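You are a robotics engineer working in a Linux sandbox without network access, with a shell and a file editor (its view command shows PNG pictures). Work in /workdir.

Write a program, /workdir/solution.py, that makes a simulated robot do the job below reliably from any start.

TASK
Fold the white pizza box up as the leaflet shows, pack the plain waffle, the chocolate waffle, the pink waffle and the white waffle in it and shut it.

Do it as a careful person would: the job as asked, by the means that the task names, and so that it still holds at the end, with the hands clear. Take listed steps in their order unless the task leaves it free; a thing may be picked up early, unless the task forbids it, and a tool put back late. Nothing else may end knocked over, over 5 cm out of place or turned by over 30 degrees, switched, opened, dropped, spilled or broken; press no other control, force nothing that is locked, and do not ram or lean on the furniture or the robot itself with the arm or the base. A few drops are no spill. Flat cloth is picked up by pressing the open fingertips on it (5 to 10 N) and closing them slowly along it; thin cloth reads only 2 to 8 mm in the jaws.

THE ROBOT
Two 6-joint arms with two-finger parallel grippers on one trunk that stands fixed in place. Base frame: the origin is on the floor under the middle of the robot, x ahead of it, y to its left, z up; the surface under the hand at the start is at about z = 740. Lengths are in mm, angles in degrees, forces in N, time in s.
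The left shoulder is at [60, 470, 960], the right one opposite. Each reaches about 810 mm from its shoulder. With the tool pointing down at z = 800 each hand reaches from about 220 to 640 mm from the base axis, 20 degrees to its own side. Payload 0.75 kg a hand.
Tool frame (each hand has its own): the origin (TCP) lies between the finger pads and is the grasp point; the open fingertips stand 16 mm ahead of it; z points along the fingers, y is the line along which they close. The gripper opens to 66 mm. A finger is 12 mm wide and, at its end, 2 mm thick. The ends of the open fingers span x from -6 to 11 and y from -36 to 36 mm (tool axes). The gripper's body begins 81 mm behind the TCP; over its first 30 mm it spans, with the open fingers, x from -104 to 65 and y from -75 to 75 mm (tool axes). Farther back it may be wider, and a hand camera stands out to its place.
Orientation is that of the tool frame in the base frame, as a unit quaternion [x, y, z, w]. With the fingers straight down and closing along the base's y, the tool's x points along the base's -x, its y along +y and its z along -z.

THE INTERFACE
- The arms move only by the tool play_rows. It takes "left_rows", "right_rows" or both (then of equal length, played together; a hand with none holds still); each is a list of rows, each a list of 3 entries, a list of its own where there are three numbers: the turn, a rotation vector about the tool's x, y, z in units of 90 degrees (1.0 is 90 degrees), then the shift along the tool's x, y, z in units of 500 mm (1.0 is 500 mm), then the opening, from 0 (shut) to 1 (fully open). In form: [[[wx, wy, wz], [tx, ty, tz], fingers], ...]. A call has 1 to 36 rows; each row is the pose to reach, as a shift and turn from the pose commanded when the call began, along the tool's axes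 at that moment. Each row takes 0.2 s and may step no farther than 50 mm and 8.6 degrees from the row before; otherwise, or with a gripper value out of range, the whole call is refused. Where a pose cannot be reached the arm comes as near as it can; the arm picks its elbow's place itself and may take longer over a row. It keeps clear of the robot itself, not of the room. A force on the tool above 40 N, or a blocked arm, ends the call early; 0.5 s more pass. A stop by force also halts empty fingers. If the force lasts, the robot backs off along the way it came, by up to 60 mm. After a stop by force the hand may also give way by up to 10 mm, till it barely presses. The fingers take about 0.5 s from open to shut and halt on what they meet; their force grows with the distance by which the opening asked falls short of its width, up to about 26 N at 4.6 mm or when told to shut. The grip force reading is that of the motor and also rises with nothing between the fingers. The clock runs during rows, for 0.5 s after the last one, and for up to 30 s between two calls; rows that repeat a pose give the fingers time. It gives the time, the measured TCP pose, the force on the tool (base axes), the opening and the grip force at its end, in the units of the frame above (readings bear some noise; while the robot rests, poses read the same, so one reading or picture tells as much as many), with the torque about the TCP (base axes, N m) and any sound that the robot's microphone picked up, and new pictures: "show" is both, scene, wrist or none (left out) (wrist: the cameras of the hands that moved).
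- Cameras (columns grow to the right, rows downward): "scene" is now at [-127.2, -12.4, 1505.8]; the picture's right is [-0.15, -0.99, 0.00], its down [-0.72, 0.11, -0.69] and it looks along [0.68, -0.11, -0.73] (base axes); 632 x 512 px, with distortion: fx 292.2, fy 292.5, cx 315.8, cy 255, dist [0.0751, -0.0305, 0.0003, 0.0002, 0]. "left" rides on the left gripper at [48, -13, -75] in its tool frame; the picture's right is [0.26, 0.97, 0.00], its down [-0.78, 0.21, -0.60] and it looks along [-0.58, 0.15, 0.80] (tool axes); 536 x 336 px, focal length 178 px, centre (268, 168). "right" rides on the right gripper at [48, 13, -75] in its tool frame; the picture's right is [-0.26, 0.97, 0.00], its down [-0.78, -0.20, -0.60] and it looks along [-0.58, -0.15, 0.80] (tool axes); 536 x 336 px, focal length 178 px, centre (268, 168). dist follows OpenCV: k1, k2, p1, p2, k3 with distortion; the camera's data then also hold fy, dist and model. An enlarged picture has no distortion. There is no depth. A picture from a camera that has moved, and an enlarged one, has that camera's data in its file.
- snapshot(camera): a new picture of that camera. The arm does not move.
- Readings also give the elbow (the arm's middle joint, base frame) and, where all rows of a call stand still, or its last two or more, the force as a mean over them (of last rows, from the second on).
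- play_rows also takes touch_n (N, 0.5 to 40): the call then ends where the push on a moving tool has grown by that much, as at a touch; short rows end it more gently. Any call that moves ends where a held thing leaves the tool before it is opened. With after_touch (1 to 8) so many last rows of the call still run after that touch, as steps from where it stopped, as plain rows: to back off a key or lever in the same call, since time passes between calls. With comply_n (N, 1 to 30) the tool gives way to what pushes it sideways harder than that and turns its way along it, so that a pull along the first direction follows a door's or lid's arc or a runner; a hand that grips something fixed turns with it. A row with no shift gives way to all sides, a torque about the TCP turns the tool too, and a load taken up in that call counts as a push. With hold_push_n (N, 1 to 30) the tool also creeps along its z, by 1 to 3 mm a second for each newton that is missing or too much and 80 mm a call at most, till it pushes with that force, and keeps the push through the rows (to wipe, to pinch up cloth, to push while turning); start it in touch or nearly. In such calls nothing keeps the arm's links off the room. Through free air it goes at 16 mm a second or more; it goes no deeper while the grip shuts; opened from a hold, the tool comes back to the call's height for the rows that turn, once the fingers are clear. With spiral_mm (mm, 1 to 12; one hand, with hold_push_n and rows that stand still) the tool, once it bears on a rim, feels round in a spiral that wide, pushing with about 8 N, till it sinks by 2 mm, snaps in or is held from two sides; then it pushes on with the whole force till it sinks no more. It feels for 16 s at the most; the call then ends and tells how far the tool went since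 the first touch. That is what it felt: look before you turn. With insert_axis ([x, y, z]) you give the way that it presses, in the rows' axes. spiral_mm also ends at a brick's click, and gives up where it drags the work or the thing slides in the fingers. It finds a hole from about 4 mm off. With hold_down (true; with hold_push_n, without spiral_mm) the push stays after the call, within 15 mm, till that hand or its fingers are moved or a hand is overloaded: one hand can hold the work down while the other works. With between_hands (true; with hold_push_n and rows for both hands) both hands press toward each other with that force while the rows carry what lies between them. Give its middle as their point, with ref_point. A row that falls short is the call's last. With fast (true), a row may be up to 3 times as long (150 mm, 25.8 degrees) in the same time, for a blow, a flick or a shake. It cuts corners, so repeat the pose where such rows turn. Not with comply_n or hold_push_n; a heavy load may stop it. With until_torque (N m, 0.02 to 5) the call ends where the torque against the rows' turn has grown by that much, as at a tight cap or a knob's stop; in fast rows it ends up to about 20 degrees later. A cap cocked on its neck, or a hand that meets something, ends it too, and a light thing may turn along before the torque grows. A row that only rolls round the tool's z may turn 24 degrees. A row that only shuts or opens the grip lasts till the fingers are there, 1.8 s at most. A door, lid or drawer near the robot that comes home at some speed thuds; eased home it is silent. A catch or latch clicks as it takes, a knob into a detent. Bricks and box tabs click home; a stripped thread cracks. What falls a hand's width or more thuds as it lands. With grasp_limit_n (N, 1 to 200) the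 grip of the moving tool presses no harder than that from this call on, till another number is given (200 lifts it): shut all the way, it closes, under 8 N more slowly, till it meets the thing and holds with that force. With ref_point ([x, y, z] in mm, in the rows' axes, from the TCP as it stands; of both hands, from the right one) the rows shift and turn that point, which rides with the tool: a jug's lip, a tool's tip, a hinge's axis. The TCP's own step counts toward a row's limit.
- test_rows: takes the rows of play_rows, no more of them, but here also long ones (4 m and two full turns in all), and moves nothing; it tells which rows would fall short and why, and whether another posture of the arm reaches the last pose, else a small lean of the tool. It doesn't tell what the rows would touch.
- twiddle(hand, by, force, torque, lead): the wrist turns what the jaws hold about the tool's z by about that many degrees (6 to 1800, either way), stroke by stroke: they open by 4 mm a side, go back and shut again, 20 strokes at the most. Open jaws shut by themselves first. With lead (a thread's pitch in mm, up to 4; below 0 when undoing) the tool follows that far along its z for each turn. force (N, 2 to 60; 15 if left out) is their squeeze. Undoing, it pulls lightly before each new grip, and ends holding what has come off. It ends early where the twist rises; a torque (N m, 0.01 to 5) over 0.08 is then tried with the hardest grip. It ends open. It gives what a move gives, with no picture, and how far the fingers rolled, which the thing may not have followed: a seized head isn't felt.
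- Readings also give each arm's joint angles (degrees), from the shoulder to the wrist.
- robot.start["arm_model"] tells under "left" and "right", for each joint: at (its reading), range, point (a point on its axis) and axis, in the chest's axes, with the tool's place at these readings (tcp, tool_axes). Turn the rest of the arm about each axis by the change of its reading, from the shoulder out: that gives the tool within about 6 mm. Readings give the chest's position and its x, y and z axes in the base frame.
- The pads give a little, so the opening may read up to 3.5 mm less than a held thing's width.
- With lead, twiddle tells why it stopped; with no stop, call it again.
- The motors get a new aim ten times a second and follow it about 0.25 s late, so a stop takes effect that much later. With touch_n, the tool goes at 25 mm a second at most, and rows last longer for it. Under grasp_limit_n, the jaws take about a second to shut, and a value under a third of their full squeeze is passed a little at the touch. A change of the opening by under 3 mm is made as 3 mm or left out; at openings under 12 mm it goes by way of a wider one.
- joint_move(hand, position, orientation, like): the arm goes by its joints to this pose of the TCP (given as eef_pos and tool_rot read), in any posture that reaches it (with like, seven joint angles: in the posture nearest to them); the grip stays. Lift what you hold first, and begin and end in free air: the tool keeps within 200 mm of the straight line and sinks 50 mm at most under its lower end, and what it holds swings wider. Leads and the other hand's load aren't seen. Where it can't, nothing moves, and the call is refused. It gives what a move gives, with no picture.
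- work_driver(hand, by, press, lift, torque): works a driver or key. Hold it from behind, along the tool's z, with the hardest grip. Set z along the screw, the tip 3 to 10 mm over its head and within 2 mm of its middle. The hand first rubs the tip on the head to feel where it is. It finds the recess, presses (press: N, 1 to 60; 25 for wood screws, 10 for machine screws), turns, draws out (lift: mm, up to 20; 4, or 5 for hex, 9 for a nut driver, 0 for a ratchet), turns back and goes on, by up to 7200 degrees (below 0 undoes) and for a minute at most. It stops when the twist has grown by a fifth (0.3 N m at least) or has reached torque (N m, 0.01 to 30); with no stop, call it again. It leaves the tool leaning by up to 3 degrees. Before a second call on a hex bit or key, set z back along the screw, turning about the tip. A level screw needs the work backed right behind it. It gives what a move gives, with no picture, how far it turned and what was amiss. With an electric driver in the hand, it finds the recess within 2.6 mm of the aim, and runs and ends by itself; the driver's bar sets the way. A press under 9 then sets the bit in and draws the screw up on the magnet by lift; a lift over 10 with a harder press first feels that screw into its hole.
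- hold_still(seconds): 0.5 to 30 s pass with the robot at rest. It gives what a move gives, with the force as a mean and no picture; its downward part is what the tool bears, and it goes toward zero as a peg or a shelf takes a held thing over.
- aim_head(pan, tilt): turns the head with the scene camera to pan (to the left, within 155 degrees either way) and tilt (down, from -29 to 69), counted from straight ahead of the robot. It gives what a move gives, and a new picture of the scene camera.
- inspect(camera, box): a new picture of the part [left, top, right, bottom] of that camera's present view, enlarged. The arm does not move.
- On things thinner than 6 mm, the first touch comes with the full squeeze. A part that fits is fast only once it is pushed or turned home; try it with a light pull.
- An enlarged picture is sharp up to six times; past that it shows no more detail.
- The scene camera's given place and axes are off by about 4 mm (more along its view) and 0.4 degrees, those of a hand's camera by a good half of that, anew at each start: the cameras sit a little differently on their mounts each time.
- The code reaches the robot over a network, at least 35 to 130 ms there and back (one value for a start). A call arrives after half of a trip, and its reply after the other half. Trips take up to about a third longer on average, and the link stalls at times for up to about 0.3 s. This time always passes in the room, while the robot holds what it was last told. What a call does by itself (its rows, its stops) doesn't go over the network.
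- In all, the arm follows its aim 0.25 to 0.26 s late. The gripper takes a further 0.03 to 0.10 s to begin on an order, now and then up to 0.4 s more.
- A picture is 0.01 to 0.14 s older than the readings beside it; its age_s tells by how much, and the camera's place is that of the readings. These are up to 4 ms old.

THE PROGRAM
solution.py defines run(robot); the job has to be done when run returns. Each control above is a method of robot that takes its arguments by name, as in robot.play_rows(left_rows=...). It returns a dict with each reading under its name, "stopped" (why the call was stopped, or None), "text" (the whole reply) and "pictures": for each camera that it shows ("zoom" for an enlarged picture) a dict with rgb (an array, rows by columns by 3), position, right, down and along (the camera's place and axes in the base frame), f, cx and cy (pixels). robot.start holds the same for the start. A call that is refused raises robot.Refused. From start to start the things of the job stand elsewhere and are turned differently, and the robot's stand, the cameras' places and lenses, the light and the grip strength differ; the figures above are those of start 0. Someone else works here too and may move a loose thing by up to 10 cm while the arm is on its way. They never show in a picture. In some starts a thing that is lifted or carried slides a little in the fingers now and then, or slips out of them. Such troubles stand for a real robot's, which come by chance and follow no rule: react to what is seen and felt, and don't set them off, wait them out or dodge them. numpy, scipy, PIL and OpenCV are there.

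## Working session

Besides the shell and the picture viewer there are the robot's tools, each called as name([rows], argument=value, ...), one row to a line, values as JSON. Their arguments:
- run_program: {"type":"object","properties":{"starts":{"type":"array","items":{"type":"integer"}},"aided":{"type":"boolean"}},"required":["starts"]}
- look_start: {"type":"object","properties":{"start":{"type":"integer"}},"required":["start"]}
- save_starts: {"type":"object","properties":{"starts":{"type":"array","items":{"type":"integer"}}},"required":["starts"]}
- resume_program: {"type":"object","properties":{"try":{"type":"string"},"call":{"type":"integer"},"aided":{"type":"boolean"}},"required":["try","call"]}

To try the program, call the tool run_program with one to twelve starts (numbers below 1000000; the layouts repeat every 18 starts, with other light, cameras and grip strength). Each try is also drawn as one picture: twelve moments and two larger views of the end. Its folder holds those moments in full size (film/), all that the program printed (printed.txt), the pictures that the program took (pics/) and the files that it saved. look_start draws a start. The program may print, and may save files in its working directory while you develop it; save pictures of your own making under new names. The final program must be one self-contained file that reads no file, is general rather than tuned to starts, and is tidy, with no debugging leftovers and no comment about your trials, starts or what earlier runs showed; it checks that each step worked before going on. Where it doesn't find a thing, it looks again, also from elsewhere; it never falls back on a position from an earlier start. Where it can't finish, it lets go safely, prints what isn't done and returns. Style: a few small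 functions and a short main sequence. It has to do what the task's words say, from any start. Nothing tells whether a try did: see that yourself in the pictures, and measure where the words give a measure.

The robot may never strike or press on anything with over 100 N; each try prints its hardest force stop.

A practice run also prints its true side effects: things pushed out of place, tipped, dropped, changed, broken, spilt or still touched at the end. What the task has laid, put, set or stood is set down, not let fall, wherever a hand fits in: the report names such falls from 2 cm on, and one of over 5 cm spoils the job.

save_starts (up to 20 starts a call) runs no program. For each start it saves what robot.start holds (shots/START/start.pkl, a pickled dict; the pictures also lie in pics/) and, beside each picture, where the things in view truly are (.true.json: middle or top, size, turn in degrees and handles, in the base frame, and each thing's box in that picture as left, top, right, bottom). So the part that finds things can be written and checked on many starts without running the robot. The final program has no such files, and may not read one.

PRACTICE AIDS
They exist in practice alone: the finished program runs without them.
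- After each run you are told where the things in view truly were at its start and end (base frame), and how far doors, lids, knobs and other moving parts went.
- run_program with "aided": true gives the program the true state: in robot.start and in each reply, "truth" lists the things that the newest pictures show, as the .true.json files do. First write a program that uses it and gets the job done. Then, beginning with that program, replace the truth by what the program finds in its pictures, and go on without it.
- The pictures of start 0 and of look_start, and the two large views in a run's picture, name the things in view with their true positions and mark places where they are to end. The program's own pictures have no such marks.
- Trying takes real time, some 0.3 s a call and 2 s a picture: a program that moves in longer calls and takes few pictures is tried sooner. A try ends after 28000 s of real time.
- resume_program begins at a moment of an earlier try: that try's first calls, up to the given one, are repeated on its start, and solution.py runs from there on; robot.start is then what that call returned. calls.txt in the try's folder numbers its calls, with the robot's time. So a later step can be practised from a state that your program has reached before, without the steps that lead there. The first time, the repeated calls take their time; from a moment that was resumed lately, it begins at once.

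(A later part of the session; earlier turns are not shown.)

```bash
cd /workdir && cat src/02_*.py src/05_*.py src/07_*.py
```

```text
# ---------------------------------------------------------------- cameras

class View:
    """A picture with its camera."""

    def __init__(self, picture):
        self.rgb = picture["rgb"]
        self.place = vec(*picture["position"])
        self.axes = np.column_stack([picture[k] for k in ("right", "down", "along")])
        self.focal = vec(picture["f"], picture.get("fy", picture["f"]))
        self.centre = vec(picture["cx"], picture["cy"])
        self.bend = (0, 0) if picture.get("dist") is None else picture["dist"][:2]
        self.size = vec(*self.rgb.shape[1::-1])
        self.light = gaussian_filter(np.log(self.rgb[..., 2] + 15.0), 0.7)
        self.paleness = self.light - 0.6 * gaussian_filter(np.log(self.rgb[..., 0] + 15.0), 0.7)

    def seen_from(self, place, axes):
        other = copy.copy(self)
        other.place, other.axes = place, axes
        return other

    def nudged(self, by):
        return self.seen_from(self.place + by[:3], spin(by[3:]) @ self.axes)

    def pixel(self, points):
        d = (points - self.place) @ self.axes
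        xy = d[..., :2] / np.maximum(d[..., 2:], 1)
        r2 = (xy ** 2).sum(-1, keepdims=True)
        return xy * (1 + self.bend[0] * r2 + self.bend[1] * r2 ** 2) * self.focal + self.centre

    def shows(self, pixels, margin=3):
        return ((pixels > margin) & (pixels < self.size - 1 - margin)).all(-1)

    def from_above(self, xs, ys, z):
        """The picture laid out on the level plane at height z, rows along xs and columns along ys."""
        grid = np.stack(np.broadcast_arrays(xs[:, None], ys[None], z), -1)
        return cv2.remap(self.rgb, self.pixel(grid).astype(np.float32), None, cv2.INTER_LINEAR)

    def normals(self, points, along, outward):
        """Where points of edges lie in the picture, and the way across each edge there."""
        at = self.pixel(points)
        tangent = unit(self.pixel(points + 0.5 * along) - at + 1e-9)
        across = tangent[:, ::-1] * [1, -1]
        side = np.sign(((self.pixel(points + 0.5 * outward) - at) * across).sum(1, keepdims=True))
        return at, across * side

    def edges(self, at, across, reach, image=None):
        """The nearby places where the picture falls from light to dark, and which of them were found."""
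        steps = np.linspace(-reach, reach, 33)
        line = at[:, None] + across[:, None] * steps[:, None]
        image = self.light if image is None else image
        drop = sample(image, line - 0.8 * across[:, None]) - sample(image, line + 0.8 * across[:, None])
        lit = np.exp(sample(self.light, line - 2 * across[:, None]))
        best = (drop * lit ** 1.5).argmax(1)
        each = np.arange(len(at))
        return line[each, best], (drop[each, best] > 0.04) & (best > 0) & (best < 32) & self.shows(at)


def sample(image, pixels):
    return map_coordinates(image, [pixels[..., 1], pixels[..., 0]], order=1, mode="nearest")


def misses(view, points, found, across):
    return ((view.pixel(points) - found) * across).sum(1)




# ---------------------------------------------------------------- the box as hinged panels

def mirrored(half):
    return half + [(-x, y) for x, y in half[::-1]]


# name: the panel it hangs on, a point of the crease, the way out from the crease, and the corners on the flat blank
PANELS = {
    "floor": (None, (0, 79), (0, -1), mirrored([(106.5, -79), (106.5, 79)])),
    "front": ("floor", (0, -79), (0, -1), mirrored([(108, -129), (108, -79)])),
    "ledge": ("front", (0, -129), (0, -1), mirrored([(104, -135.5), (104, -129)])),
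    "liner": ("ledge", (0, -135.5), (0, -1), mirrored([(101.5, -183.5), (104, -135.5)])),
    "back": ("floor", (0, 79), (0, 1), mirrored([(107, 79), (107, 129.3)])),
    "lid": ("back", (0, 129.3), (0, 1), mirrored([(102.4, 129.3), (102.4, 277.2)])),
    "flap": ("lid", (0, 277.2), (0, 1), mirrored([(97.5, 277.2), (86, 317.8)])),
}
for hand, s in (("right ", 1), ("left ", -1)):
    for name, parent, crease, outward, corners in (
            ("side", "floor", (106.5, 0), (1, 0), [(106.5, -75.7), (157, -75.7), (157, 75.7), (106.5, 75.7)]),
            ("front ear", hand + "side", (125, -75.7), (0, -1),
             [(110, -75.7), (110, -135.4), (145, -135.4), (155, -115.4), (155, -75.7)]),
            ("back ear", hand + "side", (125, 75.7), (0, 1), [(110, 75.7), (155, 75.7), (155, 113), (145, 133), (110, 133)]),
            ("wing", "lid", (102.4, 218), (1, 0),
             [(102.4, 136), (110, 137), (120, 143), (132, 158), (144.5, 182), (144.5, 254), (102.4, 270)])):
        PANELS[hand + name] = (parent, (s * crease[0], crease[1]), (s * outward[0], outward[1]),
                               [(s * x, y) for x, y in corners[::s]])


class Box:
    """Where the box stands (x, y, yaw) and how far each panel is folded; the floor's fold is its tilt off the table."""

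    def __init__(self, pose, **folds):
        self.pose = vec(*pose)
        self.folds = dict.fromkeys(PANELS, 0.0) | folds

    def frame(self, name="floor"):
        """The turn and shift that take a panel from the flat blank to where it is."""
        if name is None:
            return turn(UP, self.pose[2]), vec(*self.pose[:2], TABLE)
        parent, crease, outward, _ = PANELS[name]
        (R, t), pivot = self.frame(parent), vec(*crease, CARD / 2)
        fold = turn((outward[1], -outward[0], 0), self.folds[name])
        return R @ fold, t + R @ (pivot - fold @ pivot)

    def point(self, points, name="floor"):
        R, t = self.frame(name)
        return np.asarray(points, float) @ R.T + t

    def way(self, direction, name="floor"):
        return self.frame(name)[0] @ direction

    def crease(self, name, along=0):
        """A point of a panel's crease, the way out along the unfolded panel, and the way that it folds."""
        parent, at, outward, _ = PANELS[name]
        out, up = self.way(vec(*outward, 0), parent), self.way(UP, parent)
        return self.point((*at, CARD / 2), parent) + along * np.cross(out, up), out, up

    def rims(self):
        return np.concatenate([self.point(RIMS[name][0][::3], name) for name in PANELS])

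    def folded(self, **folds):
        return Box(self.pose, **self.folds | folds)

    def on_lid(self):
        """The box tipped back until its lid lies flat."""
        return self.folded(floor=self.folds["back"], lid=0)

    def rests(self):
        """The ways that the box may lie."""
        return [self.folded(floor=0)] + [self.on_lid()] * int(15 < self.folds["back"] < 60)

    def changed(self, names, by):
        """The box shifted and turned by the first three numbers, the named panels folded on by the others."""
        return Box(self.pose + by[:3], **self.folds | {name: self.folds[name] + d for name, d in zip(names, by[3:])})

    def pale(self, eye, rays):
        """Which rays from the eye end on a face of the card, not on a cut edge, in a slot or beside the box."""
        nearest, pale = np.full(len(rays), np.inf), np.zeros(len(rays), bool)
        for name, (normals, bounds, covered) in SOLIDS.items():
            R, t = self.frame(name)
            start, ways = R.T @ (eye - t), rays @ R
            rate = ways @ normals.T + 1e-12
            meet = (bounds - normals @ start) / rate
            entry = np.where(rate < 0, meet, -np.inf)
            depth = entry.max(1)
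            hit = (depth < np.where(rate > 0, meet, np.inf).min(1)) & (depth < nearest) & (depth > 0)
            x, y, _ = (start + depth[:, None] * ways).T
            slot = (name == "floor") & (np.abs(np.abs(x) - 59) < 18) & (np.abs(y + 72.35) < 2.35)
            nearest[hit], pale[hit] = depth[hit], (covered[entry.argmax(1)] & ~slot)[hit]
        return pale


def solid(name):
    """The planes that bound a panel, and which of them are covered with paper."""
    corners = np.array(PANELS[name][3], float)
    sides = np.roll(corners, -1, 0) - corners
    outward = unit(sides[:, ::-1] * (1, -1))
    joined = [any(cv2.pointPolygonTest(np.float32(other[3]), tuple(point), False) > 0 for other in PANELS.values())
              for point in corners + sides / 2 + outward]
    return (np.vstack([np.column_stack([outward, np.zeros(len(corners))]), UP, -UP]),
            np.r_[(outward * corners).sum(1), CARD, 0], np.array(joined + [True, True]))


def both_rims(name):
    """Points on the rims of both faces of a panel, and the directions along the rims."""
    parts = [rim(np.array(PANELS[name][3], float))] + [rim(slot, 3) for slot in SLOTS if name == "floor"]
    points, along, _ = map(np.concatenate, zip(*parts))
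    return np.vstack([points, points - CARD * UP]), np.vstack([along, along])


SOLIDS = {name: solid(name) for name in PANELS}
RIMS = {name: both_rims(name) for name in PANELS}


def outline(view, box, names=PANELS):
    """The rim points where pale card should end in the picture: panel by panel, and their pixels and ways out."""
    owner = np.concatenate([[name] * len(RIMS[name][0]) for name in names])
    flat = np.concatenate([RIMS[name][0] for name in names])
    points = np.concatenate([box.point(RIMS[name][0], name) for name in names])
    along = np.concatenate([RIMS[name][1] @ box.frame(name)[0].T for name in names])
    rays = points - view.place
    aside = np.cross(along, unit(rays))
    before, beyond = (box.pale(view.place, rays + step * unit(aside)) for step in (-0.4, 0.4))
    at, across = view.normals(points, along, np.where(before[:, None], aside, -aside))
    past_robot = view.place[0] + rays[:, 0] / rays[:, 2] * (PLATFORM[1] - view.place[2]) > PLATFORM[0] + 8
    keep = (before != beyond) & view.shows(at) & (np.linalg.norm(aside, axis=1) > 0.3) & past_robot
    return owner[keep], flat[keep], at[keep], across[keep]


def contrast(view, at, across, span=1.5):
    fall = sample(view.paleness, at - span * across) - sample(view.paleness, at + span * across)
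    return np.clip(fall / 0.2, 0, 1)


def placed_on(box, owner, flat):
    points = np.empty_like(flat)
    for name in set(owner):
        points[owner == name] = box.point(flat[owner == name], name)
    return points


def riders(name):
    """A panel and all that hang on it."""
    return [name] + [far for near, panel in PANELS.items() if panel[0] == name for far in riders(near)]


def scan_folds(view, box, guesses, inertia=0):
    """The guess at some folds, the first of them nearest the floor, under which their edges are best seen."""
    def support(guess):
        _, _, at, across = outline(view, box.folded(**guess), riders(next(iter(guess))))
        return (contrast(view, at, across) - 0.3).sum() - inertia * sum(abs(guess[name] - box.folds[name]) for name in guess)
    return max(guesses, key=support)


def scan_pose(view, box, shift, yaw):
    """The pose within these bounds at which the box's edges are best seen."""
    owner, flat, at, across = outline(view, box)
    points = (placed_on(box, owner, flat) - (*box.pose[:2], 0))[::3]
    shifts = np.array([(x, y, 0) for x, y in product(np.arange(-shift, shift + 1, 4.0), repeat=2)])

    def support(by):
        moved = points @ turn(UP, by).T + (*box.pose[:2], 0) + shifts[:, None]
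        scores = contrast(view, view.pixel(moved), across[::3] @ turn(UP, by)[:2, :2], 3.5).sum(1)
        return scores.max(), (*shifts[scores.argmax(), :2], by)
    return box.pose + max(map(support, np.arange(-yaw, yaw + 0.1, 1.5)))[1]


def fit_box(view, box, names, reaches):
    """The box that best lies on the picture's edges if these panels may move, and the share of its edges seen there."""
    guess = box
    for reach in reaches:
        owner, flat, at, across = outline(view, box)
        found, ok = view.edges(at, across, reach, view.paleness)
        if ok.sum() < 20:
            return box, 0
        so_far = np.array([box.folds[name] - guess.folds[name] for name in names])

        def residuals(by):
            points = placed_on(box.changed(names, by), owner[ok], flat[ok])
            return np.r_[misses(view, points, found[ok], across[ok]), (by[3:] + so_far) / 6]
        fit = least_squares(residuals, np.zeros(3 + len(names)), loss="soft_l1" if reach > 3 else "cauchy", f_scale=0.6,
                            max_nfev=8)
        box = box.changed(names, fit.x)
    return box, (np.abs(fit.fun[:ok.sum()]) < 1.2).sum() / len(at)


def recognised(view, box, guesses, shift, yaw):
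    """The box as the picture shows it, within these bounds of its last pose, and the share of its edges that agree."""
    seen, _ = fit_box(view, Box(scan_pose(view, box, shift, yaw), **box.folds), (), (5, 3))
    if box.folds["floor"]:
        seen.folds |= scan_folds(view, seen, [{"floor": angle, "back": angle} for angle in range(16, 60, 2)])
    if guesses:
        seen.folds |= scan_folds(view, seen, guesses)
    bent = [name for name, (parent, *_) in PANELS.items()
            if name != "ledge" and (abs(seen.folds[name]) > 3 or seen.folds.get(parent, 0) > 20)]
    for name in bent:
        span = 30 if "ear" in name and seen.folds[name] < 30 else 15
        seen.folds |= scan_folds(view, seen, [{name: seen.folds[name] + by} for by in range(-span, span + 1, 3)], 0.15)
    return fit_box(view, seen, bent, (2.5, 2))


def sighting(rig, box, guesses, shift, yaw):
    view = rig.zoom(np.vstack([rest.rims() for rest in box.rests()]), 12 + shift / 2)
    return max((recognised(view, rest, guesses, shift, yaw) for rest in box.rests()), key=lambda seen: seen[1])


def look(rig, box, guesses=()):
    """Brings the box up to date from a picture; the guesses are for panels that have just been moved."""
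    park(rig)
    seen, share = sighting(rig, box, guesses, 16, 6)
    if share < 0.75:
        seen, share = max((seen, share), sighting(rig, seen, guesses, 8, 3), key=lambda seen: seen[1])
    for viewpoint in VIEWPOINTS:
        if share < 0.6:
            rig.face(*viewpoint)
            seen, share = sighting(rig, sighting(rig, box, guesses, 140, 36)[0], guesses, 8, 3)
    if share < 0.6:
        raise Trouble("the box cannot be made out")
    box.pose, box.folds = seen.pose, seen.folds
    rig.ceiling = max(rest.rims()[:, 2].max() for rest in box.rests()) + 25


# ---------------------------------------------------------------- choosing how a hand comes at its work

HAND = np.array([(0, 52, -97, 24), (0, -52, -97, 24), (0, 0, -105, 38), (-72, 0, -100, 34),
                 (46, 0, -92, 22), (-30, 0, -140, 40), (0, 0, -150, 40), (0, 0, -200, 42)], float)
SLANTS = [vec(x, y, 1) for x, y in product(np.tan(np.radians(np.arange(-44, 45, 11))), repeat=2) if np.hypot(x, y) < 1.1]


def bulk(arm, q, p, R, width=0, push=None):
    """The hand and the forearm as balls (x, y, z, radius)."""
    upper = turn(UP, arm.side * q[0]) @ turn(Y, q[1])
    elbow, wrist = arm.shoulder + upper @ vec(60, 0, 300), p - 200 * R[:, 2]
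    hand = np.vstack([HAND, (0, width / 2, -55, 28), (0, -width / 2, -55, 28)])
    forearm = [(*(wrist + t * (elbow - wrist)), 40) for t in (0.2, 0.4, 0.6)]
    return np.vstack([np.column_stack([p + hand[:, :3] @ R.T, hand[:, 3]]), forearm])


def bulk_along(arm, poses):
    return np.vstack([bulk(arm, arm.joints(*pose[:2]), *pose[:2]) for pose in poses])


def gap(balls, others):
    return (np.linalg.norm(balls[:, None, :3] - others[:, :3], axis=2) - balls[:, 3:] - others[:, 3]).min()


def awkwardness(arm, poses, card=None, other=None, room=18):
    """How hard the poses are on the arm, and how near they bring it to the robot, the table, the card and the other arm."""
    joints = [arm.joints(p, R) for p, R, *_ in poses]
    if any(q is None for q in joints):
        return np.inf
    low, high = np.min(joints, 0), np.abs(joints).max(0)
    balls = np.vstack([bulk(arm, q, *pose[:2]) for pose, q in zip(poses, joints)])
    asked = np.vstack([bulk(arm, q, *arm.motor_pose(q), *pose[2:]) for pose, q in zip(poses, joints)])
    spare = (np.linalg.norm(np.maximum(asked[:, [0, 2]] - PLATFORM, 0), axis=1) - asked[:, 3]).min() - room - arm.caution
    height = balls[:, 2] - balls[:, 3] - TABLE
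    wanting = [3 * (22 - low[4]), 62 - low[2], high[5] - 130, high[3] - 90, high[4] - 105,
               -4 * spare, -20 * (spare + 8), 4 * (15 - height.min())]
    if card is not None:
        offsets = (balls[:, None, :3] - card) ** 2
        astray = offsets[..., :2].sum(2).min(1) > 60 ** 2    # beside the box other things may lie
        wanting += [3 * (8 - (np.sqrt(offsets.sum(2).min(1)) - balls[:, 3]).min()), 3 * (40 - height[astray].min(initial=40))]
    if other is not None:
        wanting.append(2 * (35 - gap(balls, other)))
    return np.maximum(wanting, 0).sum()


def cheapest(options):
    """Of options (cost, ...), the one that costs least."""
    return min(options, key=lambda option: option[0])


def feasible(option):
    if option[0] > 200:
        raise Trouble("there is no way for the hand to get there")
    return option[1:]


def easiest(choices, cost):
    return feasible(cheapest((cost(*choice), *choice) for choice in choices))


def tip_at(point, R):
    """The pose with the shut fingertips at a point, or as low as they come over the card there."""
    return vec(*point[:2], max(point[2], TABLE + CARD + droop(R))) - R @ fingertip(), R


def approach(arm, box, points, behind=None, other=None, room=18):
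    """The cost and the poses of the shut hand along points, leaning by the vectors `behind` (degrees) if it can."""
    card, each = box.rims(), np.arange(len(points))
    keys = np.unique(np.linspace(0, each[-1], 4).round().astype(int))

    def cost(k, slant, closing):
        upright = 0.25 * np.degrees(np.arccos(unit(slant)[2]))
        back = 0 if behind is None else sum(max(0, np.linalg.norm(b) - np.degrees(np.arctan(slant @ unit(b))))
                                           for b in behind[k] if b.any())
        return upright + back + awkwardness(arm, [tip_at(points[k], attitude(-slant, closing))], card, other, room)

    def course(closing):
        chosen = np.array([min(SLANTS, key=lambda slant: cost(k, slant, closing)) for k in keys])
        slants = np.column_stack([np.interp(each, keys, part) for part in chosen.T])
        return (max(cost(k, slants[k], closing) for k in each),
                [tip_at(point, attitude(-slant, closing)) for point, slant in zip(points, slants)])
    return cheapest(course(box.way(d, None)) for d in (X, -X, Y, -Y))


def pin(arm, box, points, other):
    """The cost and the pose of pressing shut fingertips on one of these points, out of the other arm's way."""
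    options = [approach(arm, box, [point], other=other, room=36) for point in points]
    return cheapest((cost + 3 * k, poses[0]) for k, (cost, poses) in enumerate(options))
```

```bash
cd /workdir && cat src/08_*.py src/10_*.py src/11_*.py src/12_*.py
```

```text
# ---------------------------------------------------------------- basic moves

NEAR, FAR = 435, 385    # how far ahead the box stands for work on its near and on its far half
PACKING = (370, -62)


def come_down(rig, arm, p, R, width, height=65):
    """Brings the hand from its own side over a pose and lowers it there, the last millimetres slowly."""
    height = max(height, rig.ceiling - p[2])
    rig.jump(arm, arm.above(p, R, height + 55, 60), R)
    rig.move(arm, (arm.above(p, R, height, 0), R, width), (), (p + 8 * UP,), pace=14)
    rig.move(arm, (p + UP,), (p,), pace=3)


def rise(rig, arm):
    p, R, *_ = arm.aim
    height = max(65, rig.ceiling - p[2])
    rig.move(arm, (None, None, None, FREE), (p + 5 * UP,), (arm.above(p, R, 65, 0),), (arm.above(p, R, height, 0),),
             (arm.above(p, R, height + 40, 50),), pace=20)


def press(rig, arm, force):
    """Pushes down with about this force; the joints' friction adds a few newtons to the reading."""
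    push = max(0.5 * force, -arm.aim[3][2])
    for _ in range(3):
        rig.move(arm, (None, None, None, -push * UP), (), pace=2)
        if arm.lag()[2] > 12:
            raise Trouble("there is nothing under the fingers")
        missing = force + 4 - arm.force[2]
        if abs(missing) < 3:
            break
        push = np.clip(push + 0.8 * missing, 0.2 * force, 1.4 * force)


def carry(rig, paths, most=6):
    """Leads the hands through steps against a springy load, pushing harder where they lag; backs out of a jam."""
    extra = dict.fromkeys(paths, FREE)
    for first in range(1, max(map(len, paths.values())) + 3, 3):
        part = {arm: [path[min(k, len(path) - 1)] for k in range(first, first + 3)] for arm, path in paths.items()}
        part = {arm: [(p, R, width, push + extra[arm]) for p, R, width, push in part[arm]] for arm in paths}
        try:
            rig.play({arm: arm.steps(*part[arm], pace=12) for arm in paths})
            if max(np.hypot(*arm.force[:2]) for arm in paths) > 21:
                raise Trouble("the card has jammed")
        except Slip:
            rig.play({arm: arm.steps(part[arm][-1] if arm in paths else arm.aim, pace=12) for arm in rig.arms})
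        except Trouble:
            rig.play({arm: arm.steps(*[(*step[:3], FREE) for step in path[:first][::-1]], pace=12) for arm, path in paths.items()})
            raise
        for arm in paths:
            extra[arm] = capped(extra[arm] + 0.6 * arm.lacking(), most)


def let_go(rig):
    """Takes the hands off the work, back along their fingers, and parks them."""
    for arm in sorted(rig.arms, key=lambda arm: -arm.width):
        p, R = arm.pose()
        if p[2] < TABLE + 200:
            with suppress(Trouble):
                rig.move(arm, (p, R, None, FREE))
                for width in (min(arm.width + 14, OPEN), OPEN) if arm.width > 1 else ():
                    rig.grip(arm, width)
            with suppress(Trouble):
                rig.move(arm, (p - 30 * R[:, 2], R), pace=10)
            with suppress(Trouble):
                rise(rig, arm)
    with suppress(Trouble):
        park(rig)


def achieve(rig, box, goal, done, act, guesses=(), tries=4):
    """Acts and looks until the goal is seen to be met; `act` is told how often it has been tried."""
    for tried in range(tries):
        if done():
            return
        try:
            act(tried)
        except Trouble:
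            let_go(rig)
        look(rig, box, guesses)
    if not done():
        raise Trouble(f"could not {goal}")


def standing(box):
    return [name for name in ("left side", "right side", "front") if box.folds[name] > 66]


def tow(rig, box, goal):
    """Takes a standing wall between the fingers and draws the box by it to a goal (x, y, yaw, tilt of the floor)."""
    change = vec(*(goal[:2] - box.pose[:2]), wrap(goal[2] - box.pose[2]), goal[3] - box.folds["floor"])
    count = int(max(np.abs(change * (1, 1, 2.5, 4)).max() / 10, 1)) + 1
    stages = [box.changed(["floor"], change * t) for t in np.linspace(0, 1, count)]

    def poses(name, along, aside, finger, stages):
        for stage in stages:
            crease, out, up = stage.crease(name, along)
            yield crease + 36 * up - 3 * (name == "front") * out, turn(out, aside) @ attitude(-up, finger * out)

    def cost(arm, name, along, aside, finger):
        first, *others, last = poses(name, along, aside, finger, stages[:-1:5] + stages[-1:])
        return (awkwardness(arm, [(*first, 46), *others, (*last, 32)]) + 0.3 * abs(aside) + 0.2 * abs(along)
                + 3 * min(box.folds[name] - 85, 0) + 2 * abs(change[3]) * (name != "front"))
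    arm, *stance = easiest(product(rig.arms, standing(box), (0, 30, -30), range(-40, 41, 10), (-1, 1)), cost)
    path, (_, out, up) = list(poses(*stance, stages)), box.crease(stance[0])
    over = path[0][0] + 42 * polar(box.folds[stance[0]])[0] * out
    come_down(rig, arm, over + 35 * up, path[0][1], 38, 30)
    rig.move(arm, (over,), (), pace=6)
    rig.move(arm, (*path[0], 0), (), (), (), grasp_limit_n=200)
    if not 0.8 < arm.width < 12:
        raise Trouble("the wall is not between the fingers")
    try:
        rig.move(arm, *path, (), pace=10)
    finally:
        p, R = arm.pose()
        box.pose = stages[np.argmin([np.linalg.norm(p - at) + np.linalg.norm(spin_of(R.T @ S)) for at, S in path])].pose
    rig.grip(arm, 32)
    rig.move(arm, (path[-1][0] + 35 * stages[-1].way(UP),), pace=10)
    rise(rig, arm)


def bring(rig, box, goal, tries=4):
    def there():
        return np.all(np.abs(vec(*(goal[:2] - box.pose[:2]), wrap(goal[2] - box.pose[2]), goal[3] - box.folds["floor"])) < (18, 18, 6, 10))
    achieve(rig, box, "move the box", lambda: there() or not standing(box), lambda _: tow(rig, box, goal), tries=tries)


def lid_is_left(box):
    return box.way(Y)[1] > 0


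def to_station(rig, box, name):
    """Brings the box to where the arms can best work on a panel, with all the card clear of the waffles."""
    far = name == "flap" or name.startswith("right" if lid_is_left(box) else "left")
    ahead = FAR if far else NEAR - 15 * (name == "liner")
    if not lid_is_left(box):
        pose = ahead, max(125, rig.clear + 328), 180
    elif box.folds["front"] > 80:
        pose = ahead, max(PACKING[1], rig.clear + 95), 0
    else:
        pose = ahead - 30, max(20, rig.clear + 197), 0
    with suppress(Trouble):
        bring(rig, box, vec(*pose, box.rests()[-1].folds["floor"]), 2)


# ---------------------------------------------------------------- raising and shutting the lid

# steps; back wall, lid; the fingertip's distance from the lid's crease
RAISE = course_of([(0, 14, 8, 118), (2, 25, 14, 118), (6, 42, 24, 118), (9, 60, 24, 90), (13, 88, 20, 70)])
LOWER = course_of([(0, 14, 0, 118), (3, 32, 0, 118), (6, 44, 24, 118), (9, 58, 26, 85), (12, 72, 28, 60), (15, 89, 35, 62),
                   (20, 90, 65, 62)])
# steps; lid, flap; the lean of the hand; its opening
TUCK = course_of([(0, 64, 45, 35, 38), (3, 66, 76, 35, 38), (9, 69, 108, 35, 38), (12, 73, 114, 35, 37), (18, 79, 110, 35, 36),
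                  (21, 80, 70, 22, 44), (24, 85, 42, 14, 49), (27, 92, 22, 10, 52)])
AJAR = [{"back": back, "lid": lid} for back in range(0, 91, 6) for lid in range(0, 96, 8) if lid < back + 16]


def hands_at(rig, box):
    """The arm on the side of the front wall, and the arm behind the lid."""
    return rig.arms if box.way(Y)[1] < 0 else rig.arms[::-1]


def from_behind(arm, box, course):
    """The poses in which shut fingertips push the back wall and the lid through a course."""
    def poses(aside, roll):
        for back, lid, reach in course:
            c, s = polar(max(back + lid, 60))
            point = Box(box.pose, back=back, lid=lid).point((0, 277.2, -1.5), "lid") - (147.9 - reach) * box.way(vec(0, c, s))
            yield tip_at(point, turn(box.way(Y), aside) @ leaning(box.pose[2] - 90, 46, roll))
    return list(poses(*easiest(product(range(-30, 31, 10), (-90, 90)),
                               lambda *c: abs(c[0]) / 2 + awkwardness(arm, list(poses(*c))[::2]))))


def swing_up(rig, box):
    """One hand tips the tray by its front wall, so that the other gets under the lid and swings it up."""
    holder, arm = hands_at(rig, box)
    grip = lambda aside, finger: (box.point((0, -76, 40)), turn(box.way(Y), aside) @ attitude(-UP, finger * box.way(Y)))
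    p, R = grip(*easiest(product(range(-30, 31, 10), (-1, 1)), lambda *c: abs(c[0]) + awkwardness(holder, [grip(*c)])))
    path = from_behind(arm, box, RAISE)
    come_down(rig, holder, p, R, 40)
    rig.grip(holder, 0)
    if not 5 < holder.width < 12:
        raise Trouble("the front wall is not between the fingers")
    come_down(rig, arm, path[0][0] + 80 * box.way(Y), path[0][1], 0)
    edge, tilt = box.point((0, -80.5, 0)), turn(box.way(X), 17)
    rig.move(holder, (edge + tilt @ (p - edge) + 2 * UP, tilt @ R), (), pace=3)
    rig.move(arm, path[0], (), pace=12)
    rig.move(holder, (p, R, None, -4 * UP), (), pace=3)
    rig.move(arm, *path, pace=14)
    rig.move(arm, *path[:5:-1], (path[3][0] + 80 * box.way(Y),), pace=20)
    rise(rig, arm)
    rig.move(holder, (None, None, None, FREE))
    rig.grip(holder, 30)
    rise(rig, holder)


def raise_lid(rig, box):
    achieve(rig, box, "raise the back wall", lambda: box.folds["back"] > 22, lambda _: swing_up(rig, box), AJAR)


def tuck_lid(rig, box):
    """One hand lowers the lid and then backs the box, while the other tucks the flap in behind the front wall."""
    front, rear = hands_at(rig, box)

    def tucking(aside, finger):
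        for lid, flap, lean, width in TUCK:
            stage = Box(box.pose, back=88, lid=lid, flap=flap)
            R = turn(box.way(Y), aside) @ turn(box.way(X), lean) @ attitude(-UP, -finger * box.way(Y))
            push = stage.way(UP, "flap") * 0.13 * max(flap - 60, 0) * (lean == 35)
            yield stage.point((0, 302.2, -0.5), "flap") - R @ fingertip(finger, width), R, width, push
    stance = easiest(product(range(-30, 31, 10), (-1, 1)), lambda *c: abs(c[0]) + awkwardness(front, list(tucking(*c))[::3]))
    tuck = list(tucking(*stance))
    lower = from_behind(rear, box, LOWER[int(np.clip((box.folds["back"] - 18) / 6, 0, 2)):])
    come_down(rig, front, *tip_at(box.point((0, -76.5, 54.5)), tuck[0][1]), 0)
    press(rig, front, 5)
    come_down(rig, rear, lower[0][0] + 50 * box.way(Y), lower[0][1], 0, 80)
    rig.move(rear, lower[0], pace=14)
    carry(rig, {rear: [(*pose, 0, FREE) for pose in lower]}, 4)
    rig.move(front, (None, None, None, FREE), (front.aim[0] + box.way(vec(0, -40, 25)),),
             (tuck[0][0] + box.way(vec(0, -30, 15)), None, tuck[0][2]), tuck[0], pace=15)
    carry(rig, {front: tuck[:4]})
    stop, R = tip_at(box.point((0, 83, 38)), lower[-1][1])
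    rig.move(rear, (tip_at(box.point((0, 45, 95)), R)[0], None, None, FREE), (stop + box.way(vec(0, 20, 35)),),
             (stop + 14 * box.way(Y),), (stop,), (), pace=10)
    carry(rig, {front: tuck[3:], rear: [(stop, R, 0, -box.way(Y) * (push @ box.way(Y))) for *_, push in tuck[3:]]})
    rig.move(rear, (stop + 25 * box.way(Y), None, None, FREE))
    rise(rig, rear)
    rise(rig, front)


def shut(rig, box):
    achieve(rig, box, "shut the lid", lambda: box.folds["back"] > 80 and box.folds["back"] + box.folds["lid"] > 175,
            lambda _: tuck_lid(rig, box), AJAR + [{"back": 88, "lid": 92, "flap": 88}])


# ---------------------------------------------------------------- finding and packing the waffles

WAFFLE = vec(76, 52, 21)
BOARD = TABLE + 10
KINDS = ("plain", "chocolate", "pink", "white")
BERTHS = [(44, 38), (-44, 38), (44, -26), (-44, -26)]


def grid_pattern(yaw, cell):
    """A waffle's top from above: its ribs count for it and its pockets against it."""
    span = np.arange(-46, 46 + cell / 2, cell)
    u, v, _ = np.moveaxis(np.stack(np.broadcast_arrays(span[:, None], span, 0), -1) @ turn(UP, yaw), -1, 0)
    top = (np.abs(u) < 37) & (np.abs(v) < 25)
    pattern = -np.clip(3 * np.minimum(np.cos(2 * np.pi * u / 14.3), np.cos(2 * np.pi * v / 15.8)) + 0.8, -1, 1)
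    return ((pattern - pattern[top].mean()) * top).astype(np.float32)


def kind_of(colour):
    red, green, blue = colour
    if red < 0.4:
        return "chocolate"
    return "plain" if blue < 0.6 * green else "pink" if green < 0.8 * red else "white"


def waffles_in(view, middle, reach, z, cell=2.0, yaws=np.arange(0, 180, 4)):
    """The waffles whose tops lie at height z within reach of a point: (match, pose, colour), the best first."""
    xs, ys = (np.arange(c - r - 46, c + r + 46 + cell / 2, cell) for c, r in zip(middle, reach))
    rgb = view.from_above(xs, ys, z).astype(np.float32)
    light = np.log(rgb.sum(2) + 20)
    light -= cv2.GaussianBlur(light, (0, 0), 7 / cell)
    light /= np.sqrt(cv2.GaussianBlur(light ** 2, (0, 0), 7 / cell) + 0.08 ** 2)
    patterns = [grid_pattern(yaw, cell) for yaw in yaws]
    scores = np.array([cv2.matchTemplate(light, each / np.abs(each).sum(), cv2.TM_CCORR) for each in patterns])
    best, half, found = scores.max(0), len(patterns[0]) // 2, []
    while len(found) < len(KINDS) and best.max() > 0.25:
        row, column = np.unravel_index(best.argmax(), best.shape)
        k = scores[:, row, column].argmax()
        ribs = rgb[row:row + 2 * half + 1, column:column + 2 * half + 1][patterns[k] > 0.3]
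        found.append((best.max(), vec(xs[row + half], ys[column + half], yaws[k]), np.median(ribs, 0)))
        cv2.circle(best, (int(column), int(row)), int(45 / cell), 0, -1)
    return found


def find_waffles(rig):
    """The poses of the waffles, in the order of the task."""
    park(rig)
    for viewpoint in [None] + VIEWPOINTS[::-1]:
        if viewpoint:
            rig.face(*viewpoint)
        view = rig.zoom([(x, y, BOARD) for x in (220, 820) for y in (-430, 30)], 0)
        found = [each for each in waffles_in(view, (520, -200), (300, 230), BOARD + 17) if each[0] > 0.55]
        if len(found) == len(KINDS):
            break
    return [pose for _, pose, _ in sorted(found, key=lambda each: KINDS.index(kind_of(each[2] / rig.white)))]


def sight_waffle(rig, arm, pose, tops, least):
    """The waffle's pose and the height of its top as the hand's camera sees them, or None if it is not there."""
    view = rig.glance(arm)
    seen = [(*found[:2], z) for z in tops for found in waffles_in(view, pose[:2], (7, 7), z, 1.0, pose[2] + np.arange(-8, 9))[:1]]
    match, pose, z = max(seen, key=lambda each: each[0], default=(0, None, None))
    return (pose, z) if match > least else None


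def over_waffle(pose, top, hand):
    """The pose in which a hand, turned so against the waffle, has its fingertips halfway down the waffle's sides."""
    R = turn(UP, pose[2]) @ hand
    return vec(*pose[:2], top - 11) - R @ fingertip(), R


def plan_packing(arm, box, pose, berth):
    """How the hand is to be turned against the waffle, and the pose and the top that the waffle is to get."""
    card, goal = box.rims(), box.point((*berth, CARD + WAFFLE[2] + 1.5))

    def cost(hand, flip):
        pick, put = over_waffle(pose, BOARD + WAFFLE[2], hand), over_waffle(vec(*goal[:2], box.pose[2] + flip), goal[2], hand)
        outward = max(0, -put[1][:, 2] @ box.way(Y) * np.sign(berth[1]))
        return (awkwardness(arm, [pick, (pick[0] + 35 * UP, pick[1])]) + awkwardness(arm, [put], card) + 200 * abs(hand[1, 2])
                + 50 * abs(hand[0, 2]) + 300 * outward + 10 * (pick[1][1, 0] > 0))
    hands = [turn(X, tilt) @ turn(Y, lean) @ attitude(-UP, finger * Y)
             for tilt, lean, finger in product(range(-16, 17, 4), range(-20, 21, 10), (-1, 1))]
    hand, flip = easiest(product(hands, (0, 180)), cost)
    return hand, vec(*goal[:2], box.pose[2] + flip), goal[2]


def pack_one(rig, box, pose, berth):
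    """Carries a waffle to a berth in the box, with a grip too light to dent it."""
    arm = rig.right
    hand, goal, top = plan_packing(arm, box, pose, berth)
    p, R = over_waffle(pose, BOARD + WAFFLE[2], hand)
    rig.jump(arm, arm.above(p, R, 90, 0), R)
    rig.move(arm, (None, None, OPEN), (p + 35 * UP,), (), (), pace=10)
    seen = sight_waffle(rig, arm, pose, (BOARD + WAFFLE[2], TABLE + WAFFLE[2]), 0.7)
    if seen is None:
        raise Trouble("the waffle is not where it was seen")
    p, R = over_waffle(*seen, hand)
    rig.move(arm, (p + 22 * UP, R), (p + 3 * UP,), pace=6)
    rig.move(arm, (p,), (), pace=2)
    rig.grip(arm, 0, 3)
    rig.call("hold_still", seconds=1)
    if not 36 < arm.width < 58:
        raise Trouble("the waffle is not between the fingers")
    put, level = over_waffle(goal, top, hand)
    rig.move(arm, (p + 6 * UP,), (arm.above(p, R, put[2] + 62 - p[2], 0),), (put + 62 * UP, level), (), pace=15)
    seen = sight_waffle(rig, arm, goal, [top + 62], 0.45)
    if seen is not None:
        put[:2] -= (seen[0] - goal)[:2]
    rig.move(arm, (put + 62 * UP,), (put + 4 * UP,), pace=8)
    rig.move(arm, (put,), (), pace=2)
    rig.grip(arm, 58)
    rig.move(arm, (put + 15 * UP,), pace=5)
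    rise(rig, arm)


def pack(rig, box):
    waffles = []

    def where(pose):
        return (box.frame()[0].T @ vec(*(pose - box.pose)[:2], 0))[:2]

    def outside():
        return [pose for pose in waffles if (np.abs(where(pose)) > (85, 60)).any()]

    def packed():
        waffles[:] = find_waffles(rig)
        return len(waffles) == len(KINDS) and not outside()

    def next_one(_):
        berth = max(BERTHS, key=lambda berth: min([60] + [np.linalg.norm(where(pose) - berth) + 10 for pose in waffles]))
        for pose in outside()[:1]:
            pack_one(rig, box, pose, berth)
    achieve(rig, box, "pack all the waffles", packed, next_one, tries=10)


# ---------------------------------------------------------------- the job

def fold_tray(rig, box):
    """The sides, the four ears and the front wall."""
    hands = sorted(("left", "right"), key=lambda hand: plan_pinch(rig, box, f"{hand} side")[0]
                   + plan_sweep(rig, box, f"{hand} side")[0])
    for hand in hands:
        lift(rig, box, f"{hand} side")
        fold_in(rig, box, f"{hand} side")
    for hand, end in product(hands[::-1], ("front", "back")):
        fold_in(rig, box, f"{hand} {end} ear")
    lock_front(rig, box)


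def fold_lid(rig, box):
    """The back wall with the lid, then the wings and the flap, whose creases are broken while the lid still lies flat."""
    far, near = ("right wing", "left wing") if lid_is_left(box) else ("left wing", "right wing")
    for name in near, far, "flap":
        lift(rig, box, name)
    raise_lid(rig, box)
    for name in near, far, "flap":
        fold_in(rig, box, name)


def turn_to_waffles(rig, box):
    """Stands the box beside the waffles with its lid away from them."""
    if not lid_is_left(box):
        for goal in vec(*box.pose, 0), vec(345, 110, 270, 0), vec(345, 70, 0, 0):
            bring(rig, box, goal)
    bring(rig, box, vec(PACKING[0], max(PACKING[1], rig.clear + 95), 0, 0))


def run(robot):
    rig, undone = Rig(robot), ["folding the tray", "folding the lid", "packing the waffles", "shutting the box"]
    try:
        box = set_up(rig)
        rig.clear = max([pose[1] + 68 for pose in find_waffles(rig) if pose[0] < 570], default=-np.inf)
        fold_tray(rig, box)
        undone.pop(0)
        fold_lid(rig, box)
        undone.pop(0)
        turn_to_waffles(rig, box)
        pack(rig, box)
        undone.pop(0)
        shut(rig, box)
    except Trouble as trouble:
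        let_go(rig)
        print(f"Stopped: {trouble}. Not done: {', '.join(undone)}.")
```

```bash
cd /workdir && cat dev/wrap.py dev/x4.py tr.sh ed.py q.py roll_an.py; ls runs | tail -30
```

```text
# ======== DEBUG WRAPPER
import pickle, sys, traceback, time
np.set_printoptions(precision=1, suppress=True, linewidth=220)
TR = open('trace.txt', 'w'); D = dict(calls=0, t=0, depth=0, stage=0, reply={}, skip=None, known={}); NUM = []
def say(*a, out=False):
    print(*a, file=TR, flush=True)
    if out: print(*a)
NAMES = {'front wall': 'front', 'wall top': 'ledge', 'inner wall': 'liner', 'back wall': 'back', 'right lid wing': 'right wing', 'left lid wing': 'left wing', 'lid flap': 'flap'}
def short(k): return ''.join(w[0] for w in k.split()) if ' ' in k else k
def folded(folds, least=1.5): return ' '.join(f"{short(k)}={v:.0f}" for k, v in folds.items() if abs(v) > least)
def true_state(r):
    T = {t['name'].replace('white pizza box', '').strip(): t for t in r.get('truth', []) if 'pizza' in t['name']}
    return T.get(''), {NAMES.get(k, k): t['now'] for k, t in T.items() if 'now' in t}
_call = Rig.call
def _logged(self, control, **a):
    f = sys._getframe(1); who = []
    while f and len(who) < 2:
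        if f.f_code.co_name not in ('play', 'move', 'jump', 'grip', 'zoom', 'glance', '<lambda>', 'w', 'face', '_logged'): who.append(f.f_code.co_name)
        f = f.f_back
    try: r = _call(self, control, **a)
    except Trouble as e:
        say('   REFUSED', control, who, e); raise
    D['calls'] += 1; D['reply'] = r; D['t'] = r.get('t', D['t']); D['who'] = who
    NUM.append((D['calls'], control, who, {m.name: (m.q, m.error.copy(), m.aim, m.told) for m in self.arms}, {k: v for k, v in r.items() if k not in ('pictures', 'text', 'truth')}))
    b, now = true_state(r) if r.get('pictures') else (None, {})
    changed = ' '.join(f'{short(k)}={v:.0f}' for k, v in now.items() if abs(D['known'].get(k, 0) - v) > 1.5); D['known'].update(now)
    moved = [m for m in self.arms if m.name + '_rows' in a or a.get('hand') == m.name]
    say(f"      #{D['calls']} {D['t']:.0f}s {control[:5]} {'<'.join(who)}", *[f"{m.name[0].upper()} tip{m.tip()} F{m.force.round()} w{m.width}" for m in moved], 'TRUE ' + changed if changed else '')
    if r.get('stopped'): say(f"   STOP #{D['calls']} {who}", r['stopped'][:110])
    for line in r.get('text', '').split('\n'):
        if 'heard' in line or 'out of reach' in line: say(f"   TEXT #{D['calls']} {who}", line[:200])
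    return r
Rig.call = _logged
_feasible = feasible
def feasible(o):
    say('    cost', sys._getframe(1).f_code.co_name, sys._getframe(2).f_code.co_name, round(min(o[0], 999)), [c.name if isinstance(c, Arm) else c if np.isscalar(c) else '.' for c in o[1:]])
    return _feasible(o)
_sighting = sighting
def sighting(rig, box, guesses, shift, yaw):
    seen, share = _sighting(rig, box, guesses, shift, yaw); b, now = true_state(D['reply'])
    off = folded({k: seen.folds[k] - v for k, v in now.items() if k in seen.folds}, 4)
    if b: off = f"{vec(*(seen.pose[:2] - b['centre'][:2]), wrap(seen.pose[2] - b['yaw']))} {off}"
    say(f"  LOOK #{D['calls']} {'wide ' if shift > 50 else ''}{share:.2f} {seen.pose} {folded(seen.folds)} | off {off}")
    return seen, share
_let_go = let_go
def let_go(rig):
    e = sys.exc_info()[1]
    if e: say('  TROUBLE', type(e).__name__, str(e)[:120], '@', '>'.join(f.name for f in traceback.extract_tb(e.__traceback__)[1:] if f.name not in ('<lambda>', 'w'))[:90])
    _let_go(rig)
def mark(r): return (round(float(r.get('t', 0)), 2), [round(float(v), 2) for v in r['pictures']['zoom']['position']] if 'zoom' in r.get('pictures', {}) else None)
def save(rig, box):
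    pickle.dump(dict(pose=box.pose, folds=box.folds, rig={k: getattr(rig, k) for k in ('head_error', 'white', 'clicks', 'ceiling')}, mark=mark(D['reply']),
                     scene={k: v for k, v in rig.scene.__dict__.items() if k not in ('rgb', 'light', 'paleness')},
                     arms=[(a.error, a.told, a.aim, a.mount, a.q, a.width) for a in rig.arms], calls=D['calls'], waffles=D.get('waffles')), open(f"st{D['calls']}.pkl", 'wb'))
_achieve = achieve
def achieve(rig, box, goal, done, act, guesses=(), tries=4):
    n = [0]
    def w(tried):
        n[0] += 1; save(rig, box)
        say(f"STAGE {D['depth']}_{tried} call {D['calls']} t={D['t']:.0f} {goal}")
        if STOP_AT and STOP_AT in goal: raise SystemExit
        act(tried)
    D['depth'] += 1
    try: _achieve(rig, box, goal, done, w, guesses, tries)
    finally:
        D['depth'] -= 1
        if n[0] > 1: D.setdefault('retries', []).append(f"{' '.join(goal.replace('the ', '').split()[:4])} x{n[0]}")
_find = find_waffles
def find_waffles(rig):
    if D['skip']: D['skip'] = None; return D['waffles']
    found = _find(rig); D.setdefault('waffles', found); say('  WAFFLES', found); return found
_sight = sight_waffle
def sight_waffle(rig, arm, pose, tops, least):
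    seen = _sight(rig, arm, pose, tops, least); say('    sight', seen and (seen[0] - pose, seen[1])); return seen
_set_up, _run = set_up, run
def set_up(rig):
    S = D['skip']
    if not S: return _set_up(rig)
    rig.__dict__.update(S['rig']); rig.scene.__dict__.update(S['scene']); D['calls'] = S['calls']; D['waffles'] = S['waffles']
    for a, s in zip(rig.arms, S['arms']): a.error, a.told, a.aim, a.mount, a.q, a.width = s
    return Box(S['pose'], **S['folds'] | {k: 90 for k in PANELS if 'ear' in k and rig.clicks})
def run(robot):
    stand = robot
    if 'scene' not in robot.start['pictures']:
        import glob
        D['reply'] = robot.start
        m = mark(robot.start); q0 = Arm.__new__(Arm); J = np.r_[robot.start['left_joint angles'], robot.start['right_joint angles']][[0, 1, 3, 4, 5, 6, 7, 8, 10, 11, 12, 13]]
        far = lambda S: abs(S['mark'][0] - m[0]) + (10 * np.abs(np.subtract(S['mark'][1], m[1])).max() if m[1] and S['mark'][1] else 0) + np.abs(np.r_[S['arms'][0][4], S['arms'][1][4]] - J).max()
        D['skip'] = min((S for S in (pickle.load(open(f, 'rb')) for f in sorted(glob.glob('/workdir/runs/*/st[0-9]*.pkl'))[::-1] if '_' not in f.split('/')[-1]) if 'mark' in S), key=far)
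        print('resumed', m, D['skip']['mark'], D['skip']['calls'], round(far(D['skip']), 1))
        class Stand:
            start = pickle.load(open('/workdir/shots/16/start.pkl', 'rb'))
            def __getattr__(self, k): return getattr(robot, k)
        stand = Stand()
    try: _run(stand)
    except SystemExit: pass
    finally:
        pickle.dump(NUM, open('num.pkl', 'wb')); say(f"END t={D['t']:.0f} calls={D['calls']} retries={D.get('retries')}", out=True)

_play = Rig.play; BOX = []
def peek(rig, arm=None, tag=''):
    box = BOX[-1]; now = {}; b = None
    for take in (lambda: rig.zoom(box.point([(x, y, z) for x in (-110, 110) for y in (-190, -40) for z in (0, 100)])), lambda: rig.glance(rig.left), lambda: rig.glance(rig.right)):
        take(); c, n = true_state(D['reply']); now |= n; b = b or c
        if all(k in now for k in LOCKED): break
    arm = arm or hands_at(rig, box)[0]; p, R = arm.pose(); loc = lambda v: box.frame()[0].T @ v
    t = sorted((loc(p + R @ fingertip(s, arm.width) - box.frame()[1]) for s in (-1, 1)), key=lambda v: -v[1]); F = loc(arm.force)
    say(f"PEEK {tag}#{D['calls']} w{arm.width:.0f} in({t[0][1]:.0f},{t[0][2]:.0f}) out({t[1][1]:.0f},{t[1][2]:.0f}) F({F[1]:.0f},{F[2]:.0f})", *[f"{now.get(k, -99):.0f}" for k in LOCKED],
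        ' '.join(f'{short(k)}={v:.0f}' for k, v in now.items() if 'side' in k or 'front ear' in k), b and b['centre'][:2], out=True)
def play(self, paths, **o):
    f = sys._getframe(1); names = []
    while f: names.append(f.f_code.co_name); f = f.f_back
    try: _play(self, paths, **o)
    finally:
        if 'roll_over' in names and not {'come_down', 'press', 'rise'} & set(names): peek(self)
Rig.play = play
_roll = roll_over
def roll_over(rig, box, *a):
    BOX.append(box)
    try: return _roll(rig, box, *a)
    except Trouble as e: say('ROLL FAILED', e, out=True); raise
    finally:
        if ONCE: raise SystemExit
ONCE = True
#!/bin/bash
grep -v "^      #" /workdir/runs/$1/trace.txt | cut -c1-${2:-190}
def sub(f, a, b):
    f = '/workdir/src/' + next(x for x in sorted(__import__('os').listdir('/workdir/src')) if x.startswith(f)) if f[0].isdigit() else f
    s = open(f).read(); assert s.count(a) == 1, (f, s.count(a), a); open(f, 'w').write(s.replace(a, b))
def fn(f, name, text):
    """replace a top-level function"""
    import re
    f = '/workdir/src/' + next(x for x in sorted(__import__('os').listdir('/workdir/src')) if x.startswith(f))
    s = open(f).read(); a = s.index(f'\ndef {name}(') + 1
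    m = re.search(r'\n\n\n(?=\S)', s[a:]); b = a + m.start() + 1 if m else len(s)
    open(f, 'w').write(s[:a] + text.strip('\n') + '\n' + s[b:])
import pickle,glob,sys,numpy as np
exec(''.join(open(f).read() for f in sorted(glob.glob('/workdir/src/*.py'))))
np.set_printoptions(precision=1,suppress=True,linewidth=200)
start=pickle.load(open('/workdir/shots/16/start.pkl','rb'))
def states(run):
    return sorted((pickle.load(open(f,'rb')) for f in glob.glob(f'/workdir/runs/{run}/st*.pkl')),key=lambda s:s['calls'])
def boxes(run):
    import re
    LONG={(''.join(w[0] for w in k.split()) if ' ' in k else k):k for k in PANELS}
    return [(int(m.group(1)),Box(vec(*map(float,m.group(3).split())),**{LONG[a]:float(b) for a,b in (x.split('=') for x in m.group(4).split())})) for m in (re.match(r'  LOOK #(\d+) (?:wide )?(\S+) \[(.*?)\] (.*)\|',l) for l in open(f'/workdir/runs/{run}/trace.txt')) if m]
def calls(run):
    S=boxes(run); A={n:Arm(n,start) for n in ('left','right')}
    for k,c,who,arms,r in pickle.load(open(f'/workdir/runs/{run}/num.pkl','rb')):
        for n,a in A.items(): a.q,a.error,a.aim,a.told=arms[n]; a.width=r.get(n+'_gripper_width',a.width); a.force=vec(*r.get(n+'_ft_force',a.force))
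        s=[b for c_,b in S if c_<k]
        yield k,c,who,A,r,(s[-1] if s else None)
def local(b,p): return turn(UP,b.pose[2]).T@(p-vec(*b.pose[:2],TABLE))
import sys
from q import *
def rolls(run, full=False):
    cur=[]; truth={}
    for l in open(f'runs/{run}/trace.txt'):
        m=__import__('re').match(r'      #(\d+) .* TRUE (.*)',l)
        if m: truth[int(m.group(1))]=m.group(2)
    for k,c,who,A,r,b in calls(run):
        if c=='play_rows' and (who==['carry','roll_over'] or who[0] in('roll_over','click_tabs')):
            arm=max(A.values(),key=lambda a:-local(b,a.tip())[1]) if who[0]!='click_tabs' else arm
            p,R=arm.pose(); t=sorted((local(b,p+R@fingertip(s,arm.width)) for s in (-1,1)),key=lambda v:-v[1]); F=turn(UP,b.pose[2]).T@arm.force
            o=A['left' if arm.name=='right' else 'right']; ot=local(b,o.tip())
            cur.append((k,who[0][:3],f"{k} {who[0][:3]} w{arm.width:.0f} in({t[0][1]:.0f},{t[0][2]:.0f}) out({t[1][1]:.0f},{t[1][2]:.0f}) F({F[1]:.0f},{F[2]:.0f})"+(f" o{ot} F{o.force[2]:.0f}" if who[0]=='click_tabs' else '')+(' CLICK' if 'click' in r.get('heard','') else ''),arm.width))
    return cur
if __name__=='__main__':
    for run in sys.argv[2:]:
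        print('==',run); cur=rolls(run); n=0
        for a,b in zip(cur,[(0,)]+cur):
            if a[0]-b[0]>8: n+=1; print('--')
            if n>int(sys.argv[1]): break
            print(a[2])
057_start1
057_start12
057_start13
057_start15
057_start16
057_start2
057_start3
057_start4
057_start6
057_start7
057_start9
058_start15
058_start2
058_start6
058_start9
059_start20
059_start23
059_start24
059_start26
059_start27
059_start28
059_start29
059_start30
059_start31
059_start32
059_start33
059_start35
060_start27
061_start27
062_start27
```

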